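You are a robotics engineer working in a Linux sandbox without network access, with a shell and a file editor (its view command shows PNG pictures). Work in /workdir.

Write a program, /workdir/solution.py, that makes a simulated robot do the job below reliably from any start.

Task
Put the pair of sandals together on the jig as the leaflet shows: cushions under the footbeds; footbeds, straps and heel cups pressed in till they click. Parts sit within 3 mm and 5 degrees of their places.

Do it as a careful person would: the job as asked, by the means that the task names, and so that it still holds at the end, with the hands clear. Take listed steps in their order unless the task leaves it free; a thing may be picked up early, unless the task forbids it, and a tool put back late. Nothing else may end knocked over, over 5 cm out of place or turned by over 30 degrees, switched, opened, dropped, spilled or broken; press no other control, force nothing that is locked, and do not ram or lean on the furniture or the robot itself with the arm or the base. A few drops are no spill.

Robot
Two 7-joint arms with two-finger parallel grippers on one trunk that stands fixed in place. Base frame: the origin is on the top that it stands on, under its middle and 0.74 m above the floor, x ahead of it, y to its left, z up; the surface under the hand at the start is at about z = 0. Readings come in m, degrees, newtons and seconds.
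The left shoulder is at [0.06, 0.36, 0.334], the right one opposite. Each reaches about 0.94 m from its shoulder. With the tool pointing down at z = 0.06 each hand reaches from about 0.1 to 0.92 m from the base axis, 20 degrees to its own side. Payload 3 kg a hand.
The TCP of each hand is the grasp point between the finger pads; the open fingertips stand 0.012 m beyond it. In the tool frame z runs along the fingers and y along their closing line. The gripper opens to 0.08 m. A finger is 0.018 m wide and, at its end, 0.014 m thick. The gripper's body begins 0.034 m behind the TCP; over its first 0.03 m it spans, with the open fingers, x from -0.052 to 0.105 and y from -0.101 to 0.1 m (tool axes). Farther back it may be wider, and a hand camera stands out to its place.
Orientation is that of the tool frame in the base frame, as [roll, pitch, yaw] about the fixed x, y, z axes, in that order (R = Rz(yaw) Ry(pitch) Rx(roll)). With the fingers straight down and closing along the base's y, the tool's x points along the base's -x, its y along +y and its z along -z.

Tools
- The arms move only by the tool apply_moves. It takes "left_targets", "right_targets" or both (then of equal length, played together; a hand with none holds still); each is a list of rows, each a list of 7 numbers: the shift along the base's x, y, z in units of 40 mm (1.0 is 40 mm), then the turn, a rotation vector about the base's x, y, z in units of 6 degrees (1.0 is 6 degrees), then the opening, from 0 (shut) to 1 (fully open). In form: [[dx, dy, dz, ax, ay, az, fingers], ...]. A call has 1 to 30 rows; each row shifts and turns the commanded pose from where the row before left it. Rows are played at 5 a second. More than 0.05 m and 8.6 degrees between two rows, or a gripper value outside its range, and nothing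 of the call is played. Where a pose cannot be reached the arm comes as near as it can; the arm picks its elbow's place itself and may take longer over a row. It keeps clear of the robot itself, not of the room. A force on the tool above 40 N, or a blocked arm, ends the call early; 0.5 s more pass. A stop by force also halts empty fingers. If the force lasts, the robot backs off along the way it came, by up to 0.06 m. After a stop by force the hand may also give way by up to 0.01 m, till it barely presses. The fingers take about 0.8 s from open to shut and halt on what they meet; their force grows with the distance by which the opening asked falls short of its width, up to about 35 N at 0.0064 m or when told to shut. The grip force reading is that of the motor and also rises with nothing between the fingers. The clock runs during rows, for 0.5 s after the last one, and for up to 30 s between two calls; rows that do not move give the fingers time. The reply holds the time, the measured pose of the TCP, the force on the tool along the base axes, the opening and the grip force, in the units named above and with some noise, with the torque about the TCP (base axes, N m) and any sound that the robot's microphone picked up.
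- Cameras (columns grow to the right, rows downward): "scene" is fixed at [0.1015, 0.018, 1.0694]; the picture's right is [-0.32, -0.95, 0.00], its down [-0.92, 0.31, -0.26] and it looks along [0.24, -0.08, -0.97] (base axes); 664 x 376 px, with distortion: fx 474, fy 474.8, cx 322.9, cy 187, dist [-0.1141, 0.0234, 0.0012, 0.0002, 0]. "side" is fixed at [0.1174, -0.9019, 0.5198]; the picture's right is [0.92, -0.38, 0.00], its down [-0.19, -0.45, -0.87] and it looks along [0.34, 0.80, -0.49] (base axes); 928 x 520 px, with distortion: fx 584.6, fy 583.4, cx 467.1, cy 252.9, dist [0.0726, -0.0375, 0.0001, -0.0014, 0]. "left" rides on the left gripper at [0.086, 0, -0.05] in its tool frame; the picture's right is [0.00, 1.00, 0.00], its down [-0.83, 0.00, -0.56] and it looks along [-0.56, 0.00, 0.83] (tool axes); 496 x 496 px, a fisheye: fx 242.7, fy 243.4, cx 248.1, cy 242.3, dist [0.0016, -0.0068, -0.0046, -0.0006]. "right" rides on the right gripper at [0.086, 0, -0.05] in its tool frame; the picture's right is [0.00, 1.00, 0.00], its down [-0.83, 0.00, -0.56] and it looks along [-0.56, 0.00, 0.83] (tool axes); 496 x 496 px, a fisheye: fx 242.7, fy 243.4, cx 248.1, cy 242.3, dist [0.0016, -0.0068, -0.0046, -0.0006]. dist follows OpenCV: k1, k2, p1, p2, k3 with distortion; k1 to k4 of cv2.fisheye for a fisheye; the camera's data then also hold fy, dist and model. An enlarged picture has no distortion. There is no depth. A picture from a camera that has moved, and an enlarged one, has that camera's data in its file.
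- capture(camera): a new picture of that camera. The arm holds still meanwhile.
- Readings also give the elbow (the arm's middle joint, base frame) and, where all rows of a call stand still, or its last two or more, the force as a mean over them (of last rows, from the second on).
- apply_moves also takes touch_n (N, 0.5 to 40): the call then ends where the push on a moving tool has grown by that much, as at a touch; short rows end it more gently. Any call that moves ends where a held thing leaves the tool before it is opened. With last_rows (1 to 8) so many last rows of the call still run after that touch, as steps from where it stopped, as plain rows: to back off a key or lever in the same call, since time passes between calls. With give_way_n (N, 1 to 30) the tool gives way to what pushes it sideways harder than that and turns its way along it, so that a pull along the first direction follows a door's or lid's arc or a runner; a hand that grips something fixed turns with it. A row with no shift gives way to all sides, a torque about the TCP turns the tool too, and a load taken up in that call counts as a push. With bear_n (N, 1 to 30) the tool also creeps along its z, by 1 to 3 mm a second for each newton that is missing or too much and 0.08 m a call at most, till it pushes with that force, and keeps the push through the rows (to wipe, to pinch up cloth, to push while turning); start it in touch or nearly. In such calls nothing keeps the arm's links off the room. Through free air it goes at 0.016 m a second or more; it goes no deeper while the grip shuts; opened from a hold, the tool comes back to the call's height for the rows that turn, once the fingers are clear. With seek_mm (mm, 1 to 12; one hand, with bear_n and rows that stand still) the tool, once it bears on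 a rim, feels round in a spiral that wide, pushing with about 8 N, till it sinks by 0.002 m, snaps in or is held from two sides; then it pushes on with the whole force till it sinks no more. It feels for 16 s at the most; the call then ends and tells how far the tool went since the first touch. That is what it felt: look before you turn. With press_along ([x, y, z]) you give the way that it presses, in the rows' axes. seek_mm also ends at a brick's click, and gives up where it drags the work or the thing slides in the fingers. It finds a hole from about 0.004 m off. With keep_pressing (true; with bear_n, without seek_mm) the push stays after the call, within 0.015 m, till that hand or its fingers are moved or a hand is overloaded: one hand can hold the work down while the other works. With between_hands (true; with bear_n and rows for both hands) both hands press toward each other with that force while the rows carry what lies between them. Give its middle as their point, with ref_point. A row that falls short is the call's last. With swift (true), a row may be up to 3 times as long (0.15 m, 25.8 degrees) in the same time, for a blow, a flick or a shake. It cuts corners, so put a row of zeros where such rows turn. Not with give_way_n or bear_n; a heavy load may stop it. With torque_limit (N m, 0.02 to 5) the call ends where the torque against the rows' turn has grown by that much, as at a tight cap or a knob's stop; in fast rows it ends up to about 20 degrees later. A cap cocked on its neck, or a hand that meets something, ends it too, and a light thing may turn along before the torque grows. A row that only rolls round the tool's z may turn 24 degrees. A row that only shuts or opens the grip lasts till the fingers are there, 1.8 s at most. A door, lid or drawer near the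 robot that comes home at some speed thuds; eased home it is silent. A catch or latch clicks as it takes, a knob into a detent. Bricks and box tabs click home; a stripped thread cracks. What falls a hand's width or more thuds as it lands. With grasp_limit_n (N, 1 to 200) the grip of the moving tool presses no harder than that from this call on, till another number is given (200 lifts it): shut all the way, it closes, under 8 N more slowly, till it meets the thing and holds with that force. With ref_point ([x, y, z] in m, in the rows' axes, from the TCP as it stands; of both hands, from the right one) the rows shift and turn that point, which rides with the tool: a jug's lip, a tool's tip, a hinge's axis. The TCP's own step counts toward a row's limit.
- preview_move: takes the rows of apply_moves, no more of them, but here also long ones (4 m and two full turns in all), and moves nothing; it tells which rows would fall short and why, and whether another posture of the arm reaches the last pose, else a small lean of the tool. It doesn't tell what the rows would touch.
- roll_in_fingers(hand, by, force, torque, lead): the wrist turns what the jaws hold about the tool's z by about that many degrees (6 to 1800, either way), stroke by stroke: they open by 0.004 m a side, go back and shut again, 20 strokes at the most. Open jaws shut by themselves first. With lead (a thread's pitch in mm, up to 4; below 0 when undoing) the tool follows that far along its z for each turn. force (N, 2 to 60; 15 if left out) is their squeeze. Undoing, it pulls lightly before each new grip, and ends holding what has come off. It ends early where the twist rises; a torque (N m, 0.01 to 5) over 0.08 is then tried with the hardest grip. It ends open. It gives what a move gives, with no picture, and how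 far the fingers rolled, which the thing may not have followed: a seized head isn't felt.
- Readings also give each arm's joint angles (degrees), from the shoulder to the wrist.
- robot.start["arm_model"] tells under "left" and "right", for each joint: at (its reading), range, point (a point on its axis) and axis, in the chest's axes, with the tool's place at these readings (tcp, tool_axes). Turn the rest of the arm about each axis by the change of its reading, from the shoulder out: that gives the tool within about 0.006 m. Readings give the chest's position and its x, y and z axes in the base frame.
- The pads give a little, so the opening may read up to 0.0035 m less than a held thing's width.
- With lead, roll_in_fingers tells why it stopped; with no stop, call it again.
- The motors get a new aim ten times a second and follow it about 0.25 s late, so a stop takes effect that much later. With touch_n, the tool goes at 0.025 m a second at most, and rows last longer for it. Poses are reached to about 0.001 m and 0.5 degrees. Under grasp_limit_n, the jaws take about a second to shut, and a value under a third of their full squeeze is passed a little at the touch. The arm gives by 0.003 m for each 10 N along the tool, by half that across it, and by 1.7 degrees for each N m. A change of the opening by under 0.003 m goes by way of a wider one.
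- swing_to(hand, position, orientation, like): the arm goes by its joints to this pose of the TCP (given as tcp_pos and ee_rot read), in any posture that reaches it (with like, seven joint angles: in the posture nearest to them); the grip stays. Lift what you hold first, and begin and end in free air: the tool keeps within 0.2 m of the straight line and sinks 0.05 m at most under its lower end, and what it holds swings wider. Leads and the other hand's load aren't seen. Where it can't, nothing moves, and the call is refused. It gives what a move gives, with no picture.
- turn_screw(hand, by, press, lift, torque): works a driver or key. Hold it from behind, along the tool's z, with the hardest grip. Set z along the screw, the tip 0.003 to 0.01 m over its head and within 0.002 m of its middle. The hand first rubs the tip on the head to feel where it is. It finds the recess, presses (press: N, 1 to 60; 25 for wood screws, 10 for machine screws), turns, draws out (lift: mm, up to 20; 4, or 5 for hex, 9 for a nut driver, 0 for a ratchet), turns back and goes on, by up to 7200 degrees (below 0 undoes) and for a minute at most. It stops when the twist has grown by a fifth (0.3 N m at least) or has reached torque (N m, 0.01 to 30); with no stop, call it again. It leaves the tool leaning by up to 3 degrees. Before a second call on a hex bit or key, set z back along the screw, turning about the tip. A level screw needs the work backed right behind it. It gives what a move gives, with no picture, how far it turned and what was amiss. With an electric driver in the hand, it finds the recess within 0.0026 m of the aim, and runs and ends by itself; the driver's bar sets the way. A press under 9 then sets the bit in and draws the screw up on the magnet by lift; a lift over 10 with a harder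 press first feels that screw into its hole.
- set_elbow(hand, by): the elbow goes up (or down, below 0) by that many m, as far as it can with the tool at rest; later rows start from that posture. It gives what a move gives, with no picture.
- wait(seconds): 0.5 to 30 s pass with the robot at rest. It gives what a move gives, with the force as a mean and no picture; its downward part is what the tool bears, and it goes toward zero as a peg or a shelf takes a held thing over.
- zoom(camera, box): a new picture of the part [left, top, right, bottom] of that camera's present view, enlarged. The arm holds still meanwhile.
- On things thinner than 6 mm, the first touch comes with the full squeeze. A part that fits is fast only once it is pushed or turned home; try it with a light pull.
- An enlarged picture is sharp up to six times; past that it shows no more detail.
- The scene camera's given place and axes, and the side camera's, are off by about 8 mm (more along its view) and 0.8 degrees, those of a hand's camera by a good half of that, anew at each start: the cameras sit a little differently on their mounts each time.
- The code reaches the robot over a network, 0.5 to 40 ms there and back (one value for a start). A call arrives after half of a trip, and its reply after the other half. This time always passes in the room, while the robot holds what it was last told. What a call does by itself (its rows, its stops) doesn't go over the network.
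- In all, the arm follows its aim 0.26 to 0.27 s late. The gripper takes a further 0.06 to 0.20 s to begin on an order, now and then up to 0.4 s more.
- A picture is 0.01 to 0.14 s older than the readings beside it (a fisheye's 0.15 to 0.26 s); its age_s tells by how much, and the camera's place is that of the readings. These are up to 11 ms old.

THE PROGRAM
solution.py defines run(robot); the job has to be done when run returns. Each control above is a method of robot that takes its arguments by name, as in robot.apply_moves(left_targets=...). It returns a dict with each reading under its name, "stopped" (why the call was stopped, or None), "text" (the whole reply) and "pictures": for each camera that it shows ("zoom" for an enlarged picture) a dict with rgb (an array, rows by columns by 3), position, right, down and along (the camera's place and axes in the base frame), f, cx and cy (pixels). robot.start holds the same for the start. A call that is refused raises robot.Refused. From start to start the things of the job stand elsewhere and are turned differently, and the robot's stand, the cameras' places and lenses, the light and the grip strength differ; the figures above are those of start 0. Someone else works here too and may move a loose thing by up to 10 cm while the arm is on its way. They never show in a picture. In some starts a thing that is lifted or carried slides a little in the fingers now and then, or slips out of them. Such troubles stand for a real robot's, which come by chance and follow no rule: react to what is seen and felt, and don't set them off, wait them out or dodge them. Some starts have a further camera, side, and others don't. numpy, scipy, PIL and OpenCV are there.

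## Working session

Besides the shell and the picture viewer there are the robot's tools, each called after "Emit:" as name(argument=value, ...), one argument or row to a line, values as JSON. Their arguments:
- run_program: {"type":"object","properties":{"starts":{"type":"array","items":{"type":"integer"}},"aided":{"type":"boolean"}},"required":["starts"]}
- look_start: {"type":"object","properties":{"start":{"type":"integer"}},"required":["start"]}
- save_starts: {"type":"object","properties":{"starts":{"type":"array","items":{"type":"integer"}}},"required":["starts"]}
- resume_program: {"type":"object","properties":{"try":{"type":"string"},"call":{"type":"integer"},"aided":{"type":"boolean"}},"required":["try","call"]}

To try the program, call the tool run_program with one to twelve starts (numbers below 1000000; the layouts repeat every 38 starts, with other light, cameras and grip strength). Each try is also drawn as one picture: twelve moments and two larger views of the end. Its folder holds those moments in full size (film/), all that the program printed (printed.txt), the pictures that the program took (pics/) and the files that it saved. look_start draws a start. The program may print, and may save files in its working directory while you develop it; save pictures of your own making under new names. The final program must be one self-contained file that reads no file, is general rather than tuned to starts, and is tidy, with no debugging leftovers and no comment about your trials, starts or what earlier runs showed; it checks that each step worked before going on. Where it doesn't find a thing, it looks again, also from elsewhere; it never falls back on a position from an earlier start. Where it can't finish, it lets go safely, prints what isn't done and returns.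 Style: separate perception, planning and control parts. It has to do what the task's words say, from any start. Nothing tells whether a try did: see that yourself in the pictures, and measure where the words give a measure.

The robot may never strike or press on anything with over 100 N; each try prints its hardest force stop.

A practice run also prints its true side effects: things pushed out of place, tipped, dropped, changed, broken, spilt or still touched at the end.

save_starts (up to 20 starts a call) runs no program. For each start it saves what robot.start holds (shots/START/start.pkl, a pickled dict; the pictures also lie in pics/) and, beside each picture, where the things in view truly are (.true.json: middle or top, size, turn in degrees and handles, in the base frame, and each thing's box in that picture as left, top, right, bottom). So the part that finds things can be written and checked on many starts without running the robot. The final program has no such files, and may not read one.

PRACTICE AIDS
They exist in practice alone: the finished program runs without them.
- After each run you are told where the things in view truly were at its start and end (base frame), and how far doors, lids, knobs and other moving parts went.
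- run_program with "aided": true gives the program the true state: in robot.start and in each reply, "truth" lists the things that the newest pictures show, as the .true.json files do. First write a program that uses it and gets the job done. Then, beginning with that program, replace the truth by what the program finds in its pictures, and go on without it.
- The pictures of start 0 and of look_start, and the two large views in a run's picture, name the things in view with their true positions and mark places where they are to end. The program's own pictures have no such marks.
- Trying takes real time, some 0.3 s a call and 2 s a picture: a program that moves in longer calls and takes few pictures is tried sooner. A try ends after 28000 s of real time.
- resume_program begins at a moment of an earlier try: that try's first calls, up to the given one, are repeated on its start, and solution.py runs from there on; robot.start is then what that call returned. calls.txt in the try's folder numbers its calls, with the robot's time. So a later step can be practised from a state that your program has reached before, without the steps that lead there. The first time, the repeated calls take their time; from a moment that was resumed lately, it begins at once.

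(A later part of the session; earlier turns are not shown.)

```bash
cd /workdir/dev; cat src/45_plan.py
```

```text
PARKED = DEG * np.array([0, -25, 0, 100, 0, 105, 0])
# A stop of the hand: the tool's pose, how far the fingers may open there, how far above it the swings begin and end,
# the postures for that upper pose with their costs, and a cost for how cramped and how hidden it is.
Stop = namedtuple("Stop", "tool opening lift postures costs cost")
# A transfer of a part, held by one of its holds, from where it lies to a goal pose.
Transfer = namedtuple("Transfer", "cost hand part hold pick goal")
# A pose in which a part is let go over the origin, and the one in which it then comes to rest.
Landing = namedtuple("Landing", "cost pose rest")
# The same at a place of the table or at a seat, with the hand's stop there.
Berth = namedtuple("Berth", "cost stop pose rest")


def other_hand(hand):
    return HANDS[hand == HANDS[0]]


def cheapest(options):
    return min(filter(None, options), key=lambda option: option.cost, default=None)


def history(part, transfers):
    """Those of some transfers that were tried with a part, or with one of its kind where it lies now."""
    return [old for old in transfers if old.part is part
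            or old.part.kind is part.kind and length(old.pick.tool[:3, 3] - part.middle) < part.kind.shape.radius + 0.02]


def repetition(transfer, failed):
    """A cost for taking or putting a part as in transfers that failed."""
    def alike(a, b):
        return length(difference(a, b)[1]) < 0.2

    return sum(3 * (old.hand == transfer.hand and alike(old.pick.tool, transfer.pick.tool))
               + 2 * alike(old.goal, transfer.goal) + (old.hold.point is transfer.hold.point) for old in history(transfer.part, failed))


def joined(cost, hand, part, hold, pick, place, goal, failed):
    """The transfer between two stops, with those postures favoured at the first from which the second is near."""
    costs = pick.costs + (place.costs + 0.5 * travel(pick.postures[:, None], place.postures)).min(1)
    transfer = Transfer(cost + pick.cost + place.cost, hand, part, hold, pick._replace(costs=costs), goal)
    return transfer._replace(cost=transfer.cost + costs.min() + repetition(transfer, failed))


def in_fingers(tool, part, hold):
    """A part's pose in the tool frame once the fingers have closed on it, which centres it and squares it up."""
    pose = inverse(tool) @ part.pose
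    point, axis = carry(pose, np.multiply(hold.point, MM)), pose[:3, :3] @ hold.axis
    squaring = unit(np.cross(axis, Y)) * np.arctan(length(np.cross(axis, Y)) / (axis[1] + 1e-12))
    return nudge([*point * (1, 0, 1), *squaring]) @ frame(-point) @ pose


def askew(part, hold, shares):
    """Grasps in which the fingers come in askew or off centre, so that they shift the part as they close.

    Each row of shares, from -1 to 1, tells how far a grasp departs from the hold in each way. Gives their costs,
    by how much they miss what the pads can do, their closing lines, the openings that they need and the tool's poses.
    """
    is_round = part.kind.turns == ROUND
    limits = (58 * DEG, 25 * DEG * (not is_round), min(20 * DEG, 5 / hold.width), 35 - hold.width / 2,
              hold.width / 3 * is_round, (14 - hold.rise) / 2, np.pi)
    tilt, skew, roll, sweep, ahead, rise, side = (limits * shares).T
    rise, gape = rise + (14 + hold.rise) / 2, np.abs([sweep, skew, roll]).T @ (2, 18, 22)
    axes = turn(2, side) @ hold.axis if is_round else np.outer(np.where(side > 0, 1, -1), hold.axis)
    axis = axes @ part.pose[:3, :3].T
    down = unit(axis * axis[:, 2:] - Z)
    level = np.stack([np.cross(axis, down), axis, down], -1) @ turn(2, skew) @ turn(0, roll)
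    tools = np.tile(frame(carry(part.pose, np.multiply(hold.point, MM))), (len(shares), 1, 1))
    tools[:, :3, 3] += MM * dot(level, np.c_[ahead, sweep, -rise][:, None])
    tools[:, :3, :3] = level @ turn(1, tilt)
    upper_pad = rise - sweep * np.sin(roll) + hold.width / 2 * np.abs(np.sin(roll))
    off_tip = upper_pad * np.cos(tilt) - ahead * np.sin(tilt) - 12.4
    off_flank = np.abs(upper_pad * np.sin(tilt) + ahead * np.cos(tilt)) - 9
    misses = [off_tip, off_flank, hold.width + gape - 73, 20 * (np.abs(axis[:, 2]) - 0.7)]
    costs = hold.cost + np.abs([skew, roll, sweep, ahead, rise, (off_tip + 2).clip(0)]).T @ (5, 8, 0.1, 0.5, 0.3, 1)
    return costs, np.clip(misses, 0, None).sum(0), axes, (hold.width + gape) * MM, tools


def overhangs(part, tool, opening, leeway):
    """Whether a hand that rises from a pose would catch on a part."""
    skin = carry(inverse(tool), part.skin[::2])
    boxes = hand_boxes(opening) + [[leeway], [-leeway]]
    boxes[:len(PALM_BOXES), 1, 2] += 2.5 * MM
    return any(np.less(*crossing(skin, skin - 0.2 * tool[2, :3], *box)).any() for box in boxes[::-1])


def landings(kind, in_hand):
    """Ways to let go of a held part on the table, so that it lies in one of its rests or tips into it from a lean."""
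    for index, rest in enumerate(rests(kind)):
        axis = unit(np.cross(Z, rest[:3, :3] @ in_hand[2, :3]))
        rotations = Rotation.from_rotvec(np.outer(np.arange(100) * DEG, axis)).as_matrix() @ rest[:3, :3]
        heights = ((kind.shape.centroid - kind.shape.edges[:, 0]) @ rotations[:, 2].T).max(0)
        crest = np.argmax(np.append(heights, 0) < np.maximum.accumulate(np.append(heights, 0)) - 0.05 * MM)
        for degrees in range(int(0.55 * crest) + 1):
            pose = resting(kind, rotations[degrees])
            tool = pose @ inverse(in_hand)
            fall = max(0, 4 * MM - carry(tool, PALM_SKIN)[:, 2].min(), 1.5 * MM - carry(tool, Pilot.HAND_SKIN)[:, 2].min())
            if fall < (2 if kind.undersides else 5) * MM and lean(tool) > np.pi - Planner.STEEPEST:
                yield Landing(20 * bool(index) + 6 * degrees / crest + 2 * (1 + tool[2, 2]), raised(pose, fall), rest)
                break


class Planner:
    """Plans where a hand takes, puts and looks at things, with the other arm parked and some things left out."""
    TILTS = DEG * np.array([0, 14, -14, 23, -23, 28, -28, 32, -32, 40, -40, 46, -46, 50, -50, 54, -54, 58, -58])
    SPARES = ((14 * MM, 0), (10 * MM, 0.3), (7 * MM, 1.5))
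    STEEPEST = 66 * DEG
    PALM_CORNERS, FINGER_CORNERS = (np.concatenate([box_skin(*box, 0.045) for box in boxes])
                                    for boxes in (PALM_BOXES, FINGER_BOXES))

    def __init__(self, chains, scene, *left_out):
        self.chains, self.scene, self.things = chains, scene, scene.others(*left_out)
        self.terrain = Terrain(scene.points(*left_out))
        self.pilots = {hand: Pilot(chains[hand], self.terrain, chains[other_hand(hand)], PARKED) for hand in HANDS}
        self.foot_gap, self._entries = self.pilots[HANDS[0]].foot_gap, {}

    def room(self, tool, part, hold, leeway=0):
        """The opening with which the hand fits around a part, and a cost for how tight it is; None if it doesn't fit."""
        palm, width, leeway = carry(tool, PALM_SKIN), hold.width * MM, leeway + 0.7 * MM * bool(hold.gape)
        if lean(tool) < np.pi - self.STEEPEST or self.terrain.headroom(palm, 4 * MM).min() < 2.5 * MM - leeway:
            return None
        foot_gap = self.foot_gap(carry(tool, Pilot.HAND_SKIN)).min()
        for spare, cost in self.SPARES if foot_gap > MM - 3 * leeway else ():
            opening = min(width + hold.gape * MM + spare, WIDEST)
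            fingers = carry(tool, np.concatenate([*map(finger_skin, np.linspace(width + 5 * MM, opening, 3))]))
            if self.terrain.headroom(fingers, 2 * MM).min() > MM - leeway and not overhangs(part, tool, opening, leeway):
                tight = [self.terrain.headroom(palm, margin * MM).min() < 4 * MM for margin in (8, 12, 18)]
                return opening, cost + 0.5 * sum(tight) + 4 * max(0, 1 - foot_gap / (8 * MM))
        return None

    def stop(self, hand, tool, part, hold, leeway=0):
        """How a hand gets to a pose at which it holds a part; None where it can't."""
        room = self.room(tool, part, hold, leeway)
        if room is None:
            return None
        skin, hand_skin = part.sparse_skin, carry(tool, Pilot.HAND_SKIN)
        depth = max(skin[:, 2].max() - hand_skin[:, 2].min(), -self.terrain.headroom(np.r_[skin, hand_skin], 18 * MM).min())
        lift = np.clip(depth + 26 * MM, 0.05, 0.14)
        key = (hand, *np.round(tool[:3, 3] / 0.004), *np.round(tool[:3, :2].ravel(), 1))
        if key not in self._entries:
            self._entries[key] = self.pilots[hand].entry(tool, raised(tool, lift))
        postures, costs = self._entries[key]
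        if not len(postures):
            return None
        hidden = 1 - in_sight(skin + 15 * MM * Z, carry(tool, CAMERA_MOUNT[:3, 3]) + 15 * MM * Z, self.things).mean()
        return Stop(tool, room[0], lift, postures, costs, room[1] + 2 * hidden)

    def grasps(self, part, holds):
        """Ways to take a part, the easiest first: a cost, the hold and the tool poses that fit, from the deepest on."""
        count = max(2, part.kind.turns)
        options = [(hold.cost + 4.5 * abs(tilt), hold, tilt) for hold in holds for tilt in self.TILTS]
        for cost, hold, tilt in sorted(options, key=lambda option: option[0]):
            point = carry(part.pose, np.multiply(hold.point, MM))
            rises = MM * np.arange(hold.rise, min(11.6 / np.cos(tilt), 9 / abs(np.sin(tilt) + 1e-9)), 0.7)
            axes = turn(2, 2 * np.pi * np.arange(count) / count) @ hold.axis if count == ROUND else [hold.axis, -hold.axis]
            for axis in axes @ part.pose[:3, :3].T:
                if abs(axis[2]) < 0.7:
                    down = unit(axis * axis[2] - Z)
                    rotation = np.transpose([np.cross(axis, down), axis, down]) @ turn(1, tilt)
                    tools = [frame(point - rise * down, rotation) for rise in rises]
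                    yield cost + 2 * abs(axis[2]), hold, filter(partial(self.room, part=part, hold=hold), tools)

    def awkward_grasps(self, part):
        """Grasps for a part in a tight corner, found by varying its holds at random till the hand has room."""
        random, found = np.random.default_rng(0), []
        for hold in part.kind.holds:
            shares, least = random.uniform(-1, 1, (1200 // len(part.kind.holds), 7)), np.inf
            for spread in np.geomspace(0.5, 0.02, 100):
                trials = np.clip(shares + random.normal(0, spread, shares.shape) * (random.random(shares.shape) < 0.5), -1, 1)
                rating = self.rate_askew(*askew(part, hold, trials))
                shares, least = np.where((rating < least)[:, None], trials, shares), np.minimum(rating, least)
            for cost, off_pad, axis, opening, tool in zip(*askew(part, hold, shares)):
                varied = hold._replace(axis=axis, gape=opening / MM - hold.width)
                if not off_pad and (room := self.room(tool, part, varied)):
                    found.append((cost + room[1] + 3 * (1 + tool[2, 2]), varied, [tool]))
        return sorted(found, key=lambda grasp: grasp[0])[:200]

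    def rate_askew(self, costs, off_pad, _, openings, tools):
        """A cost for each of many grasps, made up mostly of by how much the hand lacks room."""
        finger = self.FINGER_CORNERS + Y * (openings[:, None, None] + 8 * MM) / 2
        for points, beside, above in ((self.PALM_CORNERS, 8, 2.6), (np.hstack([finger, finger * (1, -1, 1)]), 2, 0.5)):
            points = points @ tools[:, :3, :3].transpose(0, 2, 1) + tools[:, None, :3, 3]
            gaps = np.array([self.terrain.headroom(points, beside * MM) / MM - above, self.foot_gap(points) / MM - 1])
            costs = costs + (4 * (-gaps.min(2)).clip(0) + 0.3 * (4 - gaps.min(2)).clip(0)).sum(0) + (gaps < 0).sum((0, 2))
        return costs + 10 * off_pad

    def to_seat(self, part, seat, failed):
        """The easiest transfer of a part to its seat, unlike those that failed; None if there is none."""
        best, kind = None, part.kind
        goals = [Thing(kind, pose) for pose in twins(kind, raised(seat, kind.drop * MM))]
        moves = [goal.pose @ inverse(part.pose) for goal in goals]
        for cost, hold, tools in self.grasps(part, [hold for hold in kind.holds if hold.cost < FLIMSY]):
            if best and cost + 1.5 > best.cost:
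                continue
            tool = next((tool for tool in tools if any(self.room(move @ tool, goal, hold) for move, goal in zip(moves, goals))), None)
            for hand in HANDS if tool is not None else ():
                pick = self.stop(hand, tool, part, hold)
                if pick is None or (best and cost + pick.cost + pick.costs.min() + 1 > best.cost):
                    continue
                for move, goal in zip(moves, goals):
                    if place := self.stop(hand, move @ tool, goal, hold):
                        slant = 3 * (1 + place.tool[2, 2])
                        best = cheapest([best, joined(cost + slant, hand, part, hold, pick, place, goal.pose, failed)])
        return best

    def seating(self, hand, load, goal):
        """How a hand puts a part, as it now sits in the fingers, at a goal pose or one that looks the same, or None."""
        for pose in twins(load.part.kind, goal):
            above = Thing(load.part.kind, raised(pose, 2 * MM))
            if stop := self.stop(hand, above.pose @ inverse(load.pose), above, load.hold, leeway=MM):
                return Berth(stop.cost, stop, pose, raised(pose, -above.kind.drop * MM))
        return None

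    def pressing(self, hand, part):
        """How a hand sets its shut fingertips on a part's crown; None where it can't."""
        for rotation in turn(2, [0, np.pi]) @ DOWN:
            tool = part.pose @ frame(np.multiply(part.kind.crown, MM) + FINGERTIP * Z, rotation)
            postures, costs = self.pilots[hand].entry(tool, raised(tool, 0.08))
            if len(postures):
                return Stop(tool, 0, 0.08, postures, costs, 0)
        return None

    def relay(self, part, failed):
        """The easiest transfer of a part to a free place elsewhere, upright if that can be; None if there is none."""
        return (self.relay_by(self.grasps(part, part.kind.holds), part, failed) if len(history(part, failed)) % 4 < 3 else None
                ) or self.relay_by(self.awkward_grasps(part), part, failed)

    def relay_by(self, grasps, part, failed):
        options = []
        for cost, hold, tools in grasps:
            for tool in islice(tools, 1):
                if landing := cheapest(landings(part.kind, in_fingers(tool, part, hold))):
                    options.append((cost + landing.cost, hold, tool))
        best, spots = None, [spot for spot in self.free_spots if length(spot - part.middle) > 0.13]
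        for (cost, hold, tool), hand in product(sorted(options, key=lambda option: option[0]), HANDS):
            if best and cost + 1.5 > best.cost:
                break
            pick = self.stop(hand, tool, part, hold)
            if pick and (berth := self.berth(hand, part.kind, hold, in_fingers(tool, part, hold), spots, pick.postures)):
                best = cheapest([best, joined(cost, hand, part, hold, pick, berth.stop, berth.pose, failed)])
        return best

    @cached_property
    def bare(self):
        return cKDTree(self.scene.bare)

    @cached_property
    def free_spots(self):
        """Some spots of bare table, those first that are well clear of all else, near the jig and in easy reach."""
        jig = self.scene.all_of(JIG)[0].middle
        spots = lattice(np.arange(0.16, 0.62, 0.02), jig[1] + np.arange(-0.5, 0.5, 0.02), [0])
        spots = spots[(self.bare.query(spots)[0] < 5 * MM) & (self.terrain.headroom(spots, 0.03) == 0)]
        strain = np.min([np.abs(length((spots - chain.shoulder)[:, :2]) - 0.48) + 0.3 * length(jig - chain.shoulder)
                         for chain in self.chains.values()], axis=0)
        crowd = sum(np.sqrt(-self.terrain.headroom(spots, margin).clip(-0.3)) for margin in (0.06, 0.09, 0.12, 0.18))
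        return spread_out(spots[np.argsort(strain + 0.3 * length(spots - jig) + 0.5 * crowd)], 0.05, 20)

    def berth(self, hand, kind, hold, in_hand, spots, postures, seat=None):
        """How a hand, coming from some postures, can let go of a part at the first of some spots that will do, or None.

        If it can be, the part is turned so that it can be taken from there to a seat.
        """
        for landing, spot in product(sorted(landings(kind, in_hand), key=lambda option: option.cost), spots):
            options = []
            for place in [frame(spot, rotation) for rotation in turn(2, np.arange(12) * 30 * DEG)]:
                pose, rest = place @ landing.pose, place @ landing.rest
                shadow = Thing(kind, rest).sparse_skin * (1, 1, 0)
                bare = self.bare.query(shadow + 15 * MM * unit(shadow - spot))[0] < 8 * MM
                if bare.mean() > 0.95 and self.terrain.headroom(shadow, 18 * MM).min() == 0:
                    if stop := self.stop(hand, pose @ inverse(in_hand), Thing(kind, pose), hold):
                        costs = stop.costs + 0.5 * travel(postures[:, None], stop.postures)
                        options.append(Berth(stop.cost + costs.min(), stop, pose, rest))
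            for option in sorted(options, key=lambda option: option.cost):
                if seat is None or self.to_seat(Thing(kind, option.rest), seat, ()):
                    return option
            if options:
                return cheapest(options)
        return None

    def clearance(self, part, failed):
        """A relay of a loose neighbour that keeps the hands from a part; None if that wouldn't help."""
        def distance(other):
            return cKDTree(other.sparse_skin).query(part.middle)[0]

        neighbours = sorted((other for other in self.scene.loose(*KINDS) if other is not part), key=distance)[:4]
        for count in range(1, len(neighbours) + 1):
            if Planner(self.chains, self.scene, part, *neighbours[:count]).relay(part, ()):
                relays = (Planner(self.chains, self.scene, other).relay(other, failed) for other in neighbours[count - 1::-1])
                return next(filter(None, relays), None)
        return None

    def outlook(self, hand, point, distance, earlier=()):
        """Postures, with their costs, from which a hand's camera sees a point, unlike the earlier tool poses."""
        def traits(tool):
            lens = carry(tool, CAMERA_MOUNT[:3, 3])
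            return np.r_[tool[:3, 0], 2 * unit(point - lens) @ tool[:3, :3], 2 * unit(point - lens)]

        options, pilot, known = [], self.pilots[hand], [traits(tool) for tool in earlier]
        for bearing, slant, yaw, pitch in DEG * lattice(range(0, 360, 45), (10, 25, 38), range(0, 360, 45), (0, 25)):
            sight, rotation = turn(2, bearing) @ turn(1, slant) @ Z, turn(2, yaw) @ DOWN @ turn(1, pitch)
            tool = frame(point + distance * sight - rotation @ CAMERA_MOUNT[:3, 3], rotation)
            aside, below, _ = -sight @ rotation @ CAMERA_MOUNT[:3, :3]
            if np.hypot(aside, below + 0.2) < 0.36:
                novelty = min((length(traits(tool) - other) for other in known), default=0)
                options.append((abs(slant - 25 * DEG) + 0.3 * pitch - novelty, tool, sight))
        found = []
        for cost, tool, sight in sorted(options, key=lambda option: option[0]):
            ray = point + np.linspace(0.1, distance, 12)[:, None] * sight
            if min(self.terrain.headroom(carry(tool, Pilot.HAND_SKIN), 0.03).min() - 0.03,
                   self.terrain.headroom(ray, 18 * MM).min()) > 0:
                postures, costs = pilot.rated_postures(tool)
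                if len(postures) and pilot.foot_gap(ray * (1, 1, 0)).min() > -0.04:
                    found.append((postures, costs + 3 * cost))
            if len(found) == 6:
                break
        return tuple(map(np.concatenate, zip(*found))) or (np.zeros((0, 7)), np.zeros(0))

    def station(self, hand, y):
        """Postures, with their costs, from which a hand's camera looks down on a strip of the table."""
        rotation = turn(2, -np.sign(self.pilots[hand].chain.shoulder[1]) * 90 * DEG) @ DOWN @ turn(1, 20 * DEG)
        return self.pilots[hand].rated_postures(frame((0.42, y, 0.5) - rotation @ CAMERA_MOUNT[:3, 3], rotation))
```

View /workdir/pics/m1.png

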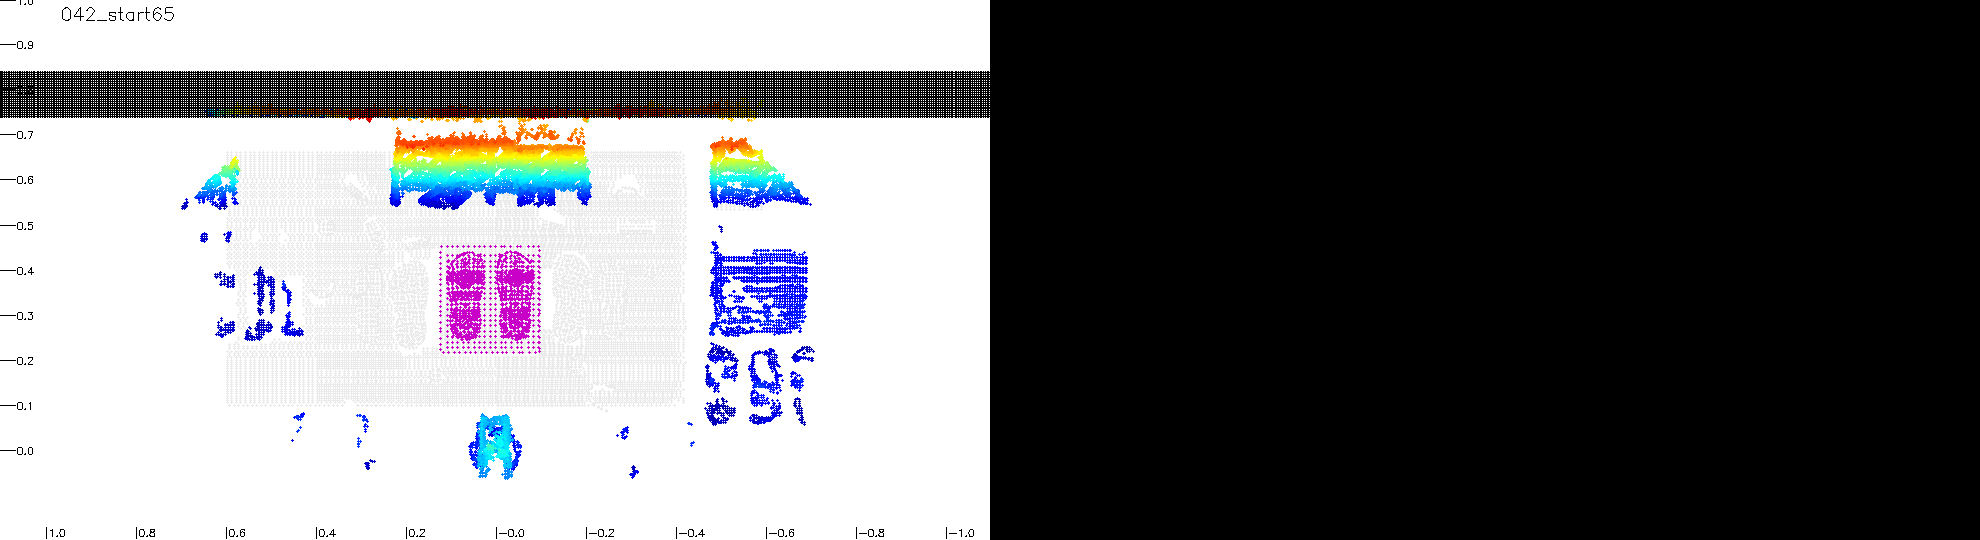

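```bash
cd /workdir/dev; cat src/20_view.py src/22_fit.py src/24_search.py src/26_stereo.py
```

```text
# ======================================================================================================================
# Perception
# ======================================================================================================================


class Eye:
    """What has been learnt about a hand's camera: the error of its mount, in the tool frame, and its colour cast."""

    def __init__(self):
        self.correction = np.eye(4)
        self.cast = np.zeros(2)


def sample(image, pixels):
    """An image's values at an array of pixel positions."""
    flat = np.ascontiguousarray(pixels, np.float32).reshape(-1, 2)
    rows = np.resize(flat, (len(flat) // 1000 + 1, 1000, 2))
    values = cv2.remap(image, rows, None, cv2.INTER_LINEAR, borderMode=cv2.BORDER_REPLICATE)
    return values.reshape((-1,) + image.shape[2:])[:len(flat)].reshape(pixels.shape[:-1] + image.shape[2:])


def blurred(image, sigma):
    return cv2.GaussianBlur(image, (0, 0), sigma)


class View:
    """A picture from a hand's camera, with the hand's pose and opening."""
    MIXING = np.float32([(1, -1, 0), (0, -1, 1), (0.3, 0.45, 0.25)])

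    def __init__(self, picture, eye, tool, opening):
        axes = Rotation.from_matrix(np.transpose([picture["right"], picture["down"], picture["along"]])).as_matrix()
        self.mount = inverse(tool) @ frame(picture["position"], axes)
        self.eye, self.tool, self.opening = eye, tool, opening
        self.focal = np.array([picture["f"], picture.get("fy", picture["f"])])
        self.centre = np.array([picture["cx"], picture["cy"]])
        self.distortion = picture.get("dist")
        self.rgb = np.asarray(picture["rgb"])
        self.size = np.array(self.rgb.shape[1::-1])

    @property
    def pose(self):
        return self.tool @ self.eye.correction @ self.mount

    @cached_property
    def colours(self):
        """For each pixel log(red / green), log(blue / green) and the log of its brightness."""
        return np.log(self.rgb + np.float32(10)) @ self.MIXING.T

    @cached_property
    def background(self):
        brightness = self.colours[::8, ::8, 2]
        return np.percentile(brightness[brightness >= min(np.log(20), brightness.max())], 60)

    def likeness(self, colour, pixels=None):
        """From 0 to 1, how much all or some pixels look like a colour, allowing for channels that are burnt out."""
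        rgb = self.rgb if pixels is None else sample(self.rgb, pixels)
        mean = np.float32(colour.mean) + np.float32([*self.eye.cast, self.background])
        logs, tint = np.log(rgb + np.float32(10)), np.float32([mean[0], 0, mean[1]])
        burnt = (rgb > 248).any(-1)
        levels = logs[burnt] - tint
        logs[burnt] += (rgb[burnt] > 248) * np.minimum(levels.max(-1, keepdims=True) - levels, 0.3)
        misfit = (logs @ self.MIXING.T - mean) / np.float32(colour.spread)
        return 1 / (1 + (dot(misfit, misfit) / 3) ** 3)

    def project(self, points):
        local = carry(inverse(self.pose), points)
        if self.distortion is None:
            scale = 1 / np.maximum(local[..., 2], 1e-4)
        else:
            radius = length(local[..., :2]) + 1e-9
            angle = np.minimum(np.arctan2(radius, local[..., 2]), 1.5)
            scale = angle * np.polyval([*self.distortion[::-1], 1], angle ** 2) / radius
        return local[..., :2] * scale[..., None] * self.focal + self.centre

    def pixel_size(self, point):
        """The length that one pixel covers at a point."""
        across = unit(np.cross(point - self.pose[:3, 3], self.pose[:3, 1]))
        return MM / length(self.project(point + MM * across) - self.project(point))

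    def shows(self, points, margin=MM):
        """Which points are in the picture and not behind the hand."""
        pixels = self.project(points)
        shown = ((pixels > 3) & (pixels < self.size - 4)).all(-1)
        shown &= unit(points - self.pose[:3, 3]) @ self.pose[:3, 2] > np.cos(64 * DEG)
        start, lens = carry(inverse(self.tool), points[shown]), (self.eye.correction @ self.mount)[:3, 3]
        spans = [crossing(start, lens, low - margin, high + margin)
                 for low, high in hand_boxes(self.opening) if high[0] < lens[0] / 2]
        shown[shown] = np.all([enter >= leave for enter, leave in spans], axis=0)
        return shown

    def cover(self, points, gaps):
        """The pixels that some points cover, with gaps of so many pixels between them filled."""
        mask = np.zeros(self.rgb.shape[:2], np.uint8)
        mask.T[tuple(self.project(points[self.shows(points)]).astype(int).T)] = 1
        return cv2.erode(cv2.dilate(mask, np.ones((gaps + 2,) * 2)), np.ones((gaps,) * 2)) > 0

    def sees(self, points, things):
        """Which points it shows, and not behind one of the things."""
        seen = self.shows(points)
        seen[seen] = in_sight(points[seen], self.pose[:3, 3], things)
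        return seen


def in_sight(points, lens, things):
    """Which points none of the things hides from a lens."""
    seen = np.ones(len(points), bool)
    for thing in things:
        shape, inward = thing.kind.shape, inverse(thing.pose)
        start, end = carry(inward, points), carry(inward, lens)
        enter, leave = crossing(start, end, *shape.bounds)
        near = seen & (enter < leave)
        if near.any():
            shares = np.linspace(enter[near], leave[near], 30)[..., None]
            seen[near] = ~shape.contains(start[near] + shares * (end - start[near])).any(0)
    return seen


# A match of a model with pictures: the shares of its edges that were met, of its colour and of it that was in sight.
Match = namedtuple("Match", "pose edges colour sight")
# What was found across a model's edges: their points, how a shift of each moves it across its edge in the picture,
# how it moves when blur swells the outline, and the distances and strengths of the edges in the picture near it.
Trace = namedtuple("Trace", "points pulls swells distances strengths")


def facing_edges(shape, pose, lens, every=1):
    """A shape's edges that may show from a lens: points, directions, outward normals, styles and which are outlines."""
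    points, along, normal_a, normal_b = (shape.edges[::every] @ pose[:3, :3].T).transpose(1, 0, 2)
    points, styles = points + pose[:3, 3], shape.styles[::every]
    faces_a, faces_b = dot(normal_a, lens - points) > 0, dot(normal_b, lens - points) > 0
    outline = faces_a != faces_b
    keep = outline | (faces_a & ((dot(normal_a, normal_b) < 0.75) | (styles == DRAWN)))
    return points[keep], along[keep], unit(normal_a + normal_b)[keep], styles[keep], outline[keep]


def trace_edges(view, thing, others, scale):
    """Searches across each visible edge of a thing, as far as three times a scale, for edges in the picture."""
    lens = view.pose[:3, 3]
    points, along, outward, styles, outline = facing_edges(thing.kind.shape, thing.pose, lens)
    across = np.cross(along, unit(points - lens))
    seen = view.sees(points + 1.3 * MM * outward, [thing, *others]) & (length(across) > 0.2)
    swells = (outline * np.sign(dot(across, outward)))[seen]
    points, along, across, styles = points[seen], along[seen], across[seen], styles[seen]
    step = scale / 3
    distances = step * np.arange(-11, 12)
    image = blurred(view.colours, max(0.6, 0.8 * step / view.pixel_size(thing.middle)))
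    lines = points[:, None] + distances[:, None] * unit(across)[:, None]
    profile = np.mean([sample(image, view.project(lines + aside * MM * along[:, None])) for aside in (-1, 0, 1)], axis=0)
    before, here, after = profile[:, :-4], profile[:, 2:-2], profile[:, 4:]
    contrast = np.where((styles == DRAWN)[:, None], (before + after - 2 * here)[..., 2].clip(0),
                        1.5 * length(profile[:, 3:-1] - profile[:, 1:-3]))
    before, here, after = contrast[:, :-2], contrast[:, 1:-1], contrast[:, 2:]
    peaks = (here > before) & (here >= after)
    distances = distances[3:-3] + step * (after - before) / np.where(peaks, 4 * here - 2 * before - 2 * after, np.inf)
    strengths = peaks * here ** 2 / (here ** 2 + 0.07 ** 2) * here / (here.max(1, keepdims=True) + 1e-6)
    return Trace(points, across, swells, distances, strengths)


def leverage(pivot, trace):
    """How far each edge moves across itself for a shift along or a turn about each axis of a pivot."""
    pulls = unit(trace.pulls) @ pivot[:3, :3]
    return np.c_[pulls, np.cross(carry(inverse(pivot), trace.points), pulls)]


def align(views, thing, others, loose, reach, pivot=None, mount_play=np.zeros(6)):
    """Fits a thing's edges to pictures in which they lie within a reach of where they are expected.

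    loose tells how far it may be off along and about the axes of the pivot (by default the base's, at its middle).
    With mount_play the error of the camera's mount is fitted as well.
    """
    pivot = frame(thing.middle) if pivot is None else pivot
    spread, state, eye = np.r_[loose, mount_play, 0.2 * MM], np.zeros(13), views[0].eye
    spread[5] *= thing.kind.turns != ROUND
    correction, trial = eye.correction, Thing(thing.kind, thing.pose)
    finest = max(0.25 * MM, 1.3 * min(view.pixel_size(thing.middle) for view in views))
    coarsest = max(reach / 2, finest)
    for scale in [*np.geomspace(coarsest, finest, 2 + int(2 * np.log(coarsest / finest))), finest]:
        traces = [trace_edges(view, trial, others, scale) for view in views]
        slopes = spread * np.concatenate([np.c_[leverage(pivot, trace), -leverage(view.tool, trace), trace.swells]
                                          for view, trace in zip(views, traces)]) / scale
        _, pulls, _, distances, strengths = map(np.concatenate, zip(*traces))
        targets, sizes = distances / scale + (slopes @ state)[:, None], length(pulls)
        for width in (1.5, 1.2, 1, 1, 0.8, 0.8):
            nearness = strengths * np.exp(-0.5 * ((targets - (slopes @ state)[:, None]) / width) ** 2)
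            total = nearness.sum(1) + 1e-9
            weighted = slopes.T * (sizes * total / (total + 0.15) * 120 / (len(sizes) + 120))
            state = np.linalg.solve(weighted @ slopes + np.eye(13), weighted @ (dot(nearness, targets) / total))
        trial.pose = pivot @ nudge((spread * state)[:6]) @ inverse(pivot) @ thing.pose
        eye.correction = nudge((spread * state)[6:12]) @ correction
    met = (strengths * np.exp(-0.5 * (distances / max(finest, 0.8 * MM)) ** 2)).max(1, initial=0)
    core = carry(trial.pose, thing.kind.shape.core)
    colours = np.concatenate([view.likeness(thing.kind.colour, view.project(core))[view.sees(core, others)]
                              for view in views])
    return Match(trial.pose, met @ sizes / (sizes.sum() + 1), colours.sum() / (len(colours) + 1),
                 len(colours) / len(core) / len(views))


def play(x=0, y=0, z=0, roll=0, pitch=0, yaw=0):
    """How far a pose may be off, given in mm and degrees."""
    return np.array([x * MM, y * MM, z * MM, roll * DEG, pitch * DEG, yaw * DEG])


def colour_cast(views):
    """The colour cast of a camera, from the commonest colour of the table under it."""
    found = []
    for view in views:
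        ground = lattice(np.arange(0.05, 0.65, 0.01), view.pose[1, 3] + np.arange(-0.4, 0.4, 0.01), [0])
        pixels = view.project(ground[view.shows(ground)])
        colours = sample(view.colours, pixels)
        lit = (sample(view.rgb, pixels).max(-1) < 245) & (colours[:, 2] > np.percentile(colours[:, 2], 20))
        found.append(colours[lit, :2] - TABLE.mean[:2])
    casts = np.concatenate(found)
    tried = casts[::len(casts) // 400 + 1]
    near = length(casts - tried[:, None]) < 0.025
    return casts[near[(near.sum(1) * np.exp(-dot(tried, tried) / 0.2 ** 2)).argmax()]].mean(0)


class Search:
    """Finds poses in which a kind of part agrees roughly with a picture, within an area."""
    STEP, CELL = 4 * MM, 40 * MM
    SHIFTS = lattice(*[np.arange(STEP - CELL, CELL, 2 * STEP) / 2] * 2, [0])

    def __init__(self, view, kind, middle, size=(0, 0)):
        self.view, self.kind = view, kind
        counts = np.maximum(1, np.round(np.divide(size, self.CELL)))
        self.cells = middle * (1, 1, 0) + self.CELL * lattice(*[np.arange(n) - (n - 1) / 2 for n in counts], [0])
        pixel = view.pixel_size(middle)
        sigma = max(1, 2.5 * MM / pixel)
        dx, dy = self.slopes(view.colours, max(0.6, sigma / 3))
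        energy = dot(dx, dx) + dot(dy, dy) + 0.08 ** 2
        ridges = blurred(np.dstack([dot(dx, dx) - dot(dy, dy), 2 * dot(dx, dy)]) / energy[..., None], 0.7 * sigma)
        likeness = view.likeness(kind.colour)
        self.features = np.dstack([ridges, *self.slopes(likeness, sigma)])
        self.likeness = cv2.dilate(blurred(likeness, 0.4 * sigma), np.ones((int(8 * MM / pixel) | 1,) * 2, np.uint8))

    @staticmethod
    def slopes(image, sigma):
        """An image's slopes along its rows and columns, such that a step of one gives one."""
        image, scale = blurred(image, sigma), np.hypot(sigma, 0.7) * np.sqrt(2 * np.pi) / 8
        return [cv2.Sobel(image, -1, *order, scale=scale) for order in ((1, 0), (0, 1))]

    def proposals(self, stances, count=12):
        """The best scores and poses that come from turning and shifting some poses about the table."""
        view, shape = self.view, self.kind.shape
        core, found = shape.core[::len(shape.core) // 25 + 1], []
        for stance in stances:
            period = 2 * np.pi / (self.kind.turns if abs(stance[2, 2]) > 0.999 else 1)
            yaws = np.linspace(0, period, int(period * shape.radius / (8 * MM)) + 1, endpoint=False)
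            poses = np.array([frame(rotation=rotation) @ stance for rotation in turn(2, yaws)])
            cores = core @ poses[:, :3, :3].transpose(0, 2, 1) + poses[:, None, :3, 3]
            for cell in self.cells[view.shows(self.cells + cores.mean((0, 1)))]:
                middle = cell + cores.mean((0, 1))
                moves = view.project(middle + self.SHIFTS) - view.project(middle)
                if sample(self.likeness, view.project(middle) + moves * 2.2).max() < 0.4:
                    continue
                tints = sample(self.likeness, view.project(cell + cores)[:, None] + moves[3::7, None]).mean(-1).max(1)
                chosen = np.argsort(-tints)[:min(24, (tints > max(0.45, 0.8 * tints.max())).sum())]
                for pose in frame(cell) @ poses[chosen]:
                    scores = self.scores(pose, moves)
                    found.append((scores.max(), frame(self.SHIFTS[scores.argmax()]) @ pose))
        return distinct(self.kind, found, count)

    def scores(self, pose, moves):
        """For each move of a model in the picture, how well edges and the border of its colour follow its own."""
        lens, shape = self.view.pose[:3, 3], self.kind.shape
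        points, along, outward, styles, outline = facing_edges(shape, pose, lens, 3 if len(shape.edges) > 300 else 2)
        across = np.cross(along, unit(points - lens))
        sizes = length(across)
        across *= np.sign(dot(across, outward) + 1e-9)[:, None]
        pixels, ahead, outside = self.view.project(np.array([points, points + MM * along, points + MM * across]))
        normals = unit(ahead - pixels)[:, ::-1] * (1, -1)
        x, y = normals.T * np.sign(dot(normals, outside - pixels))
        border = sizes * outline * (styles == TINTED)
        weights = np.c_[np.c_[x * x - y * y, 2 * x * y] * (sizes / sizes.sum())[:, None],
                        np.c_[-x, -y] * (border / border.sum())[:, None]]
        return sample(self.features, pixels + moves[:, None]).reshape(len(moves), -1) @ np.float32(weights.ravel())

    def matches(self, others, loose):
        """The best few proposals for a part that rests on the table, each fitted closely."""
        poses = [pose for _, pose in self.proposals(rests(self.kind), 6)]
        return [align([self.view], Thing(self.kind, pose), others, loose, 5 * MM) for pose in poses]


def distinct(kind, found, count):
    """The best of some pairs of a score and a pose, no two alike."""
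    kept = []
    for score, pose in sorted(found, key=lambda entry: -entry[0])[:15 * count]:
        if not any(np.all(np.less(deviation(kind, pose, other), (12 * MM, 20 * DEG))) for _, other in kept):
            kept.append((score, pose))
        if len(kept) == count:
            break
    return kept


def free_matches(views, kind, place, others):
    """Close fits of a part that lies in any way about a place, from pictures that show it from several sides."""
    searches, found = [Search(view, kind, place, [min(0.08, 2 * kind.shape.radius)] * 2) for view in views], []
    for lead in searches:
        for _, pose in lead.proposals(attitudes(kind, place[2]), 25):
            middle = carry(pose, kind.shape.middle)
            shifts = np.outer(np.arange(-0.045, 0.045, 0.003), unit(middle - lead.view.pose[:3, 3]))
            scores = sum(search.scores(pose, search.view.project(middle + shifts) - search.view.project(middle))
                         for search in searches)
            found.append((scores.max(), frame(shifts[scores.argmax()]) @ pose))

    def fitted(poses):
        return [align(views, Thing(kind, pose), others, play(6, 6, 6, 12, 12, 12), 7 * MM) for pose in poses]

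    matches, middle = fitted(pose for _, pose in distinct(kind, found, 12)), frame(kind.shape.middle)
    for best in sorted(matches, key=lambda match: -match.edges)[:1]:
        matches += fitted(best.pose @ middle @ frame(rotation=turn(axis, angle * DEG)) @ inverse(middle)
                          for axis, angle in product(range(3), (-14, 14, 180)))
    return matches


def strays(view, kind, scene, middle):
    """Places about a middle at which a picture shows a kind's colour that no known thing explains, the likeliest first."""
    likeness = view.likeness(kind.colour)
    for thing in scene.things:
        covered = view.cover(thing.skin, 13)
        likeness[covered] *= 1 - view.likeness(thing.kind.colour)[covered]
    likeness[view.cover(scene.obstacles, 55)] *= 0.2
    cell, steps = 3 * MM, np.arange(-90, 91)
    ground = middle * (1, 1, 0) + cell * lattice(steps, steps, [0])
    places = ground + np.outer(12 * MM - Terrain(scene.skins()).headroom(ground, 6 * MM).clip(-0.05), Z)
    weights = view.shows(places) * np.where(cKDTree(scene.bare).query(ground)[0] < 12 * MM, 1, 0.35)
    seen = (weights * sample(likeness, view.project(places))).reshape(len(steps), -1)
    spread = 0.5 * kind.shape.radius / cell
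    lumps = (blurred(seen, spread) - blurred(seen, 2.5 * spread)).ravel() / (1 + length(ground - middle) / 0.3)
    return spread_out(places[np.argsort(-lumps)[:(lumps > 0.01).sum()]], 1.5 * kind.shape.radius, 4)




def relief(views):
    """Points on all that stands up from the table, from pictures taken a few centimetres apart.

    The pictures are laid on level planes, one height after the other; a point lies where they agree best.
    """
    lens, fine = views[0].pose[:3, 3], 8
    xs, ys = np.arange(-0.16, 1.3, 0.016), lens[1] + np.arange(-0.32, 0.32, 0.016)
    ground = lattice(xs, ys, [0]).reshape(len(xs), len(ys), 3)
    heights = lens[2] - 1 / np.linspace(1 / (lens[2] + 0.02), 1 / (lens[2] - 0.32), 150)

    def refined(grid):
        return cv2.resize(np.float32(grid), None, fx=fine, fy=fine)

    images = [blurred(view.colours[..., 2], 0.6) for view in views]
    images = [image - blurred(image, 2.5) for image in images]
    costs = []
    for height in heights:
        plane = lens + (ground - lens) * (1 - height / lens[2])
        first, *rest = [cv2.remap(image, refined(view.project(plane)), None, cv2.INTER_LINEAR)
                        for view, image in zip(views, images)]
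        costs.append(blurred(sum(np.abs(first - other) for other in rest), 2)[::2, ::2] / len(rest))
    costs, ground = np.array(costs) + 0.003, refined(ground)[::2, ::2]
    height, least = np.float32(heights)[costs.argmin(0)], costs.min(0)
    texture = np.abs(sample(images[0], views[0].project(ground)))
    sure = (least < 0.45 * np.median(costs[::5], axis=0)) & (least < 0.7 * costs[heights < 0.008].min(0))
    sure &= (texture > 0.8 * blurred(texture, 1.5)) & (np.abs(height - cv2.medianBlur(height, 5)) < 0.006)
    points = lens + (ground[sure] - lens) * (1 - height[sure, None] / lens[2])
    points = points[np.all([view.shows(points, 4 * MM) for view in views], axis=0)]
    return points[cKDTree(points).query_ball_point(points, 0.014, return_length=True) > 7]


def standing(points):
    """Drops specks that hang in the air."""
    if not len(points):
        return points
    cells = ((points - points.min(0)) / 0.015).astype(int)
    filled = np.zeros(cells.max(0) + 1, bool)
    filled[tuple(cells.T)] = True
    lumps = label(filled, np.ones((3, 3, 3)))[0][tuple(cells.T)]
    sizes = np.bincount(lumps)
    return points[((sizes > 250) | (np.bincount(lumps, points[:, 2] < 0.07) > sizes / 3))[lumps]]


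def back_wall(points):
    """The wall behind the table, in its whole width and height: where the farthest tall things are, or else close by."""
    tall = points[(points[:, 2] > 0.1) & (points[:, 0] > 0.5), 0]
    x = max(0.68, np.percentile(tall, 85) - 0.01) if len(tall) > 100 else 0.68
    return lattice(x + np.arange(0, 0.1, 0.004), np.arange(-1.15, 1.15, 0.004), [2.0])


def bare_table(view, obstacles):
    """Points at which a picture shows the table itself."""
    ground = lattice(np.arange(0.1, 0.66, 0.005), view.pose[1, 3] + np.arange(-0.2, 0.2, 0.005), [0])
    likeness = view.likeness(TABLE) * ~view.cover(obstacles, 15)
    return ground[view.shows(ground) & (sample(likeness, view.project(ground)) > 0.4)]
```

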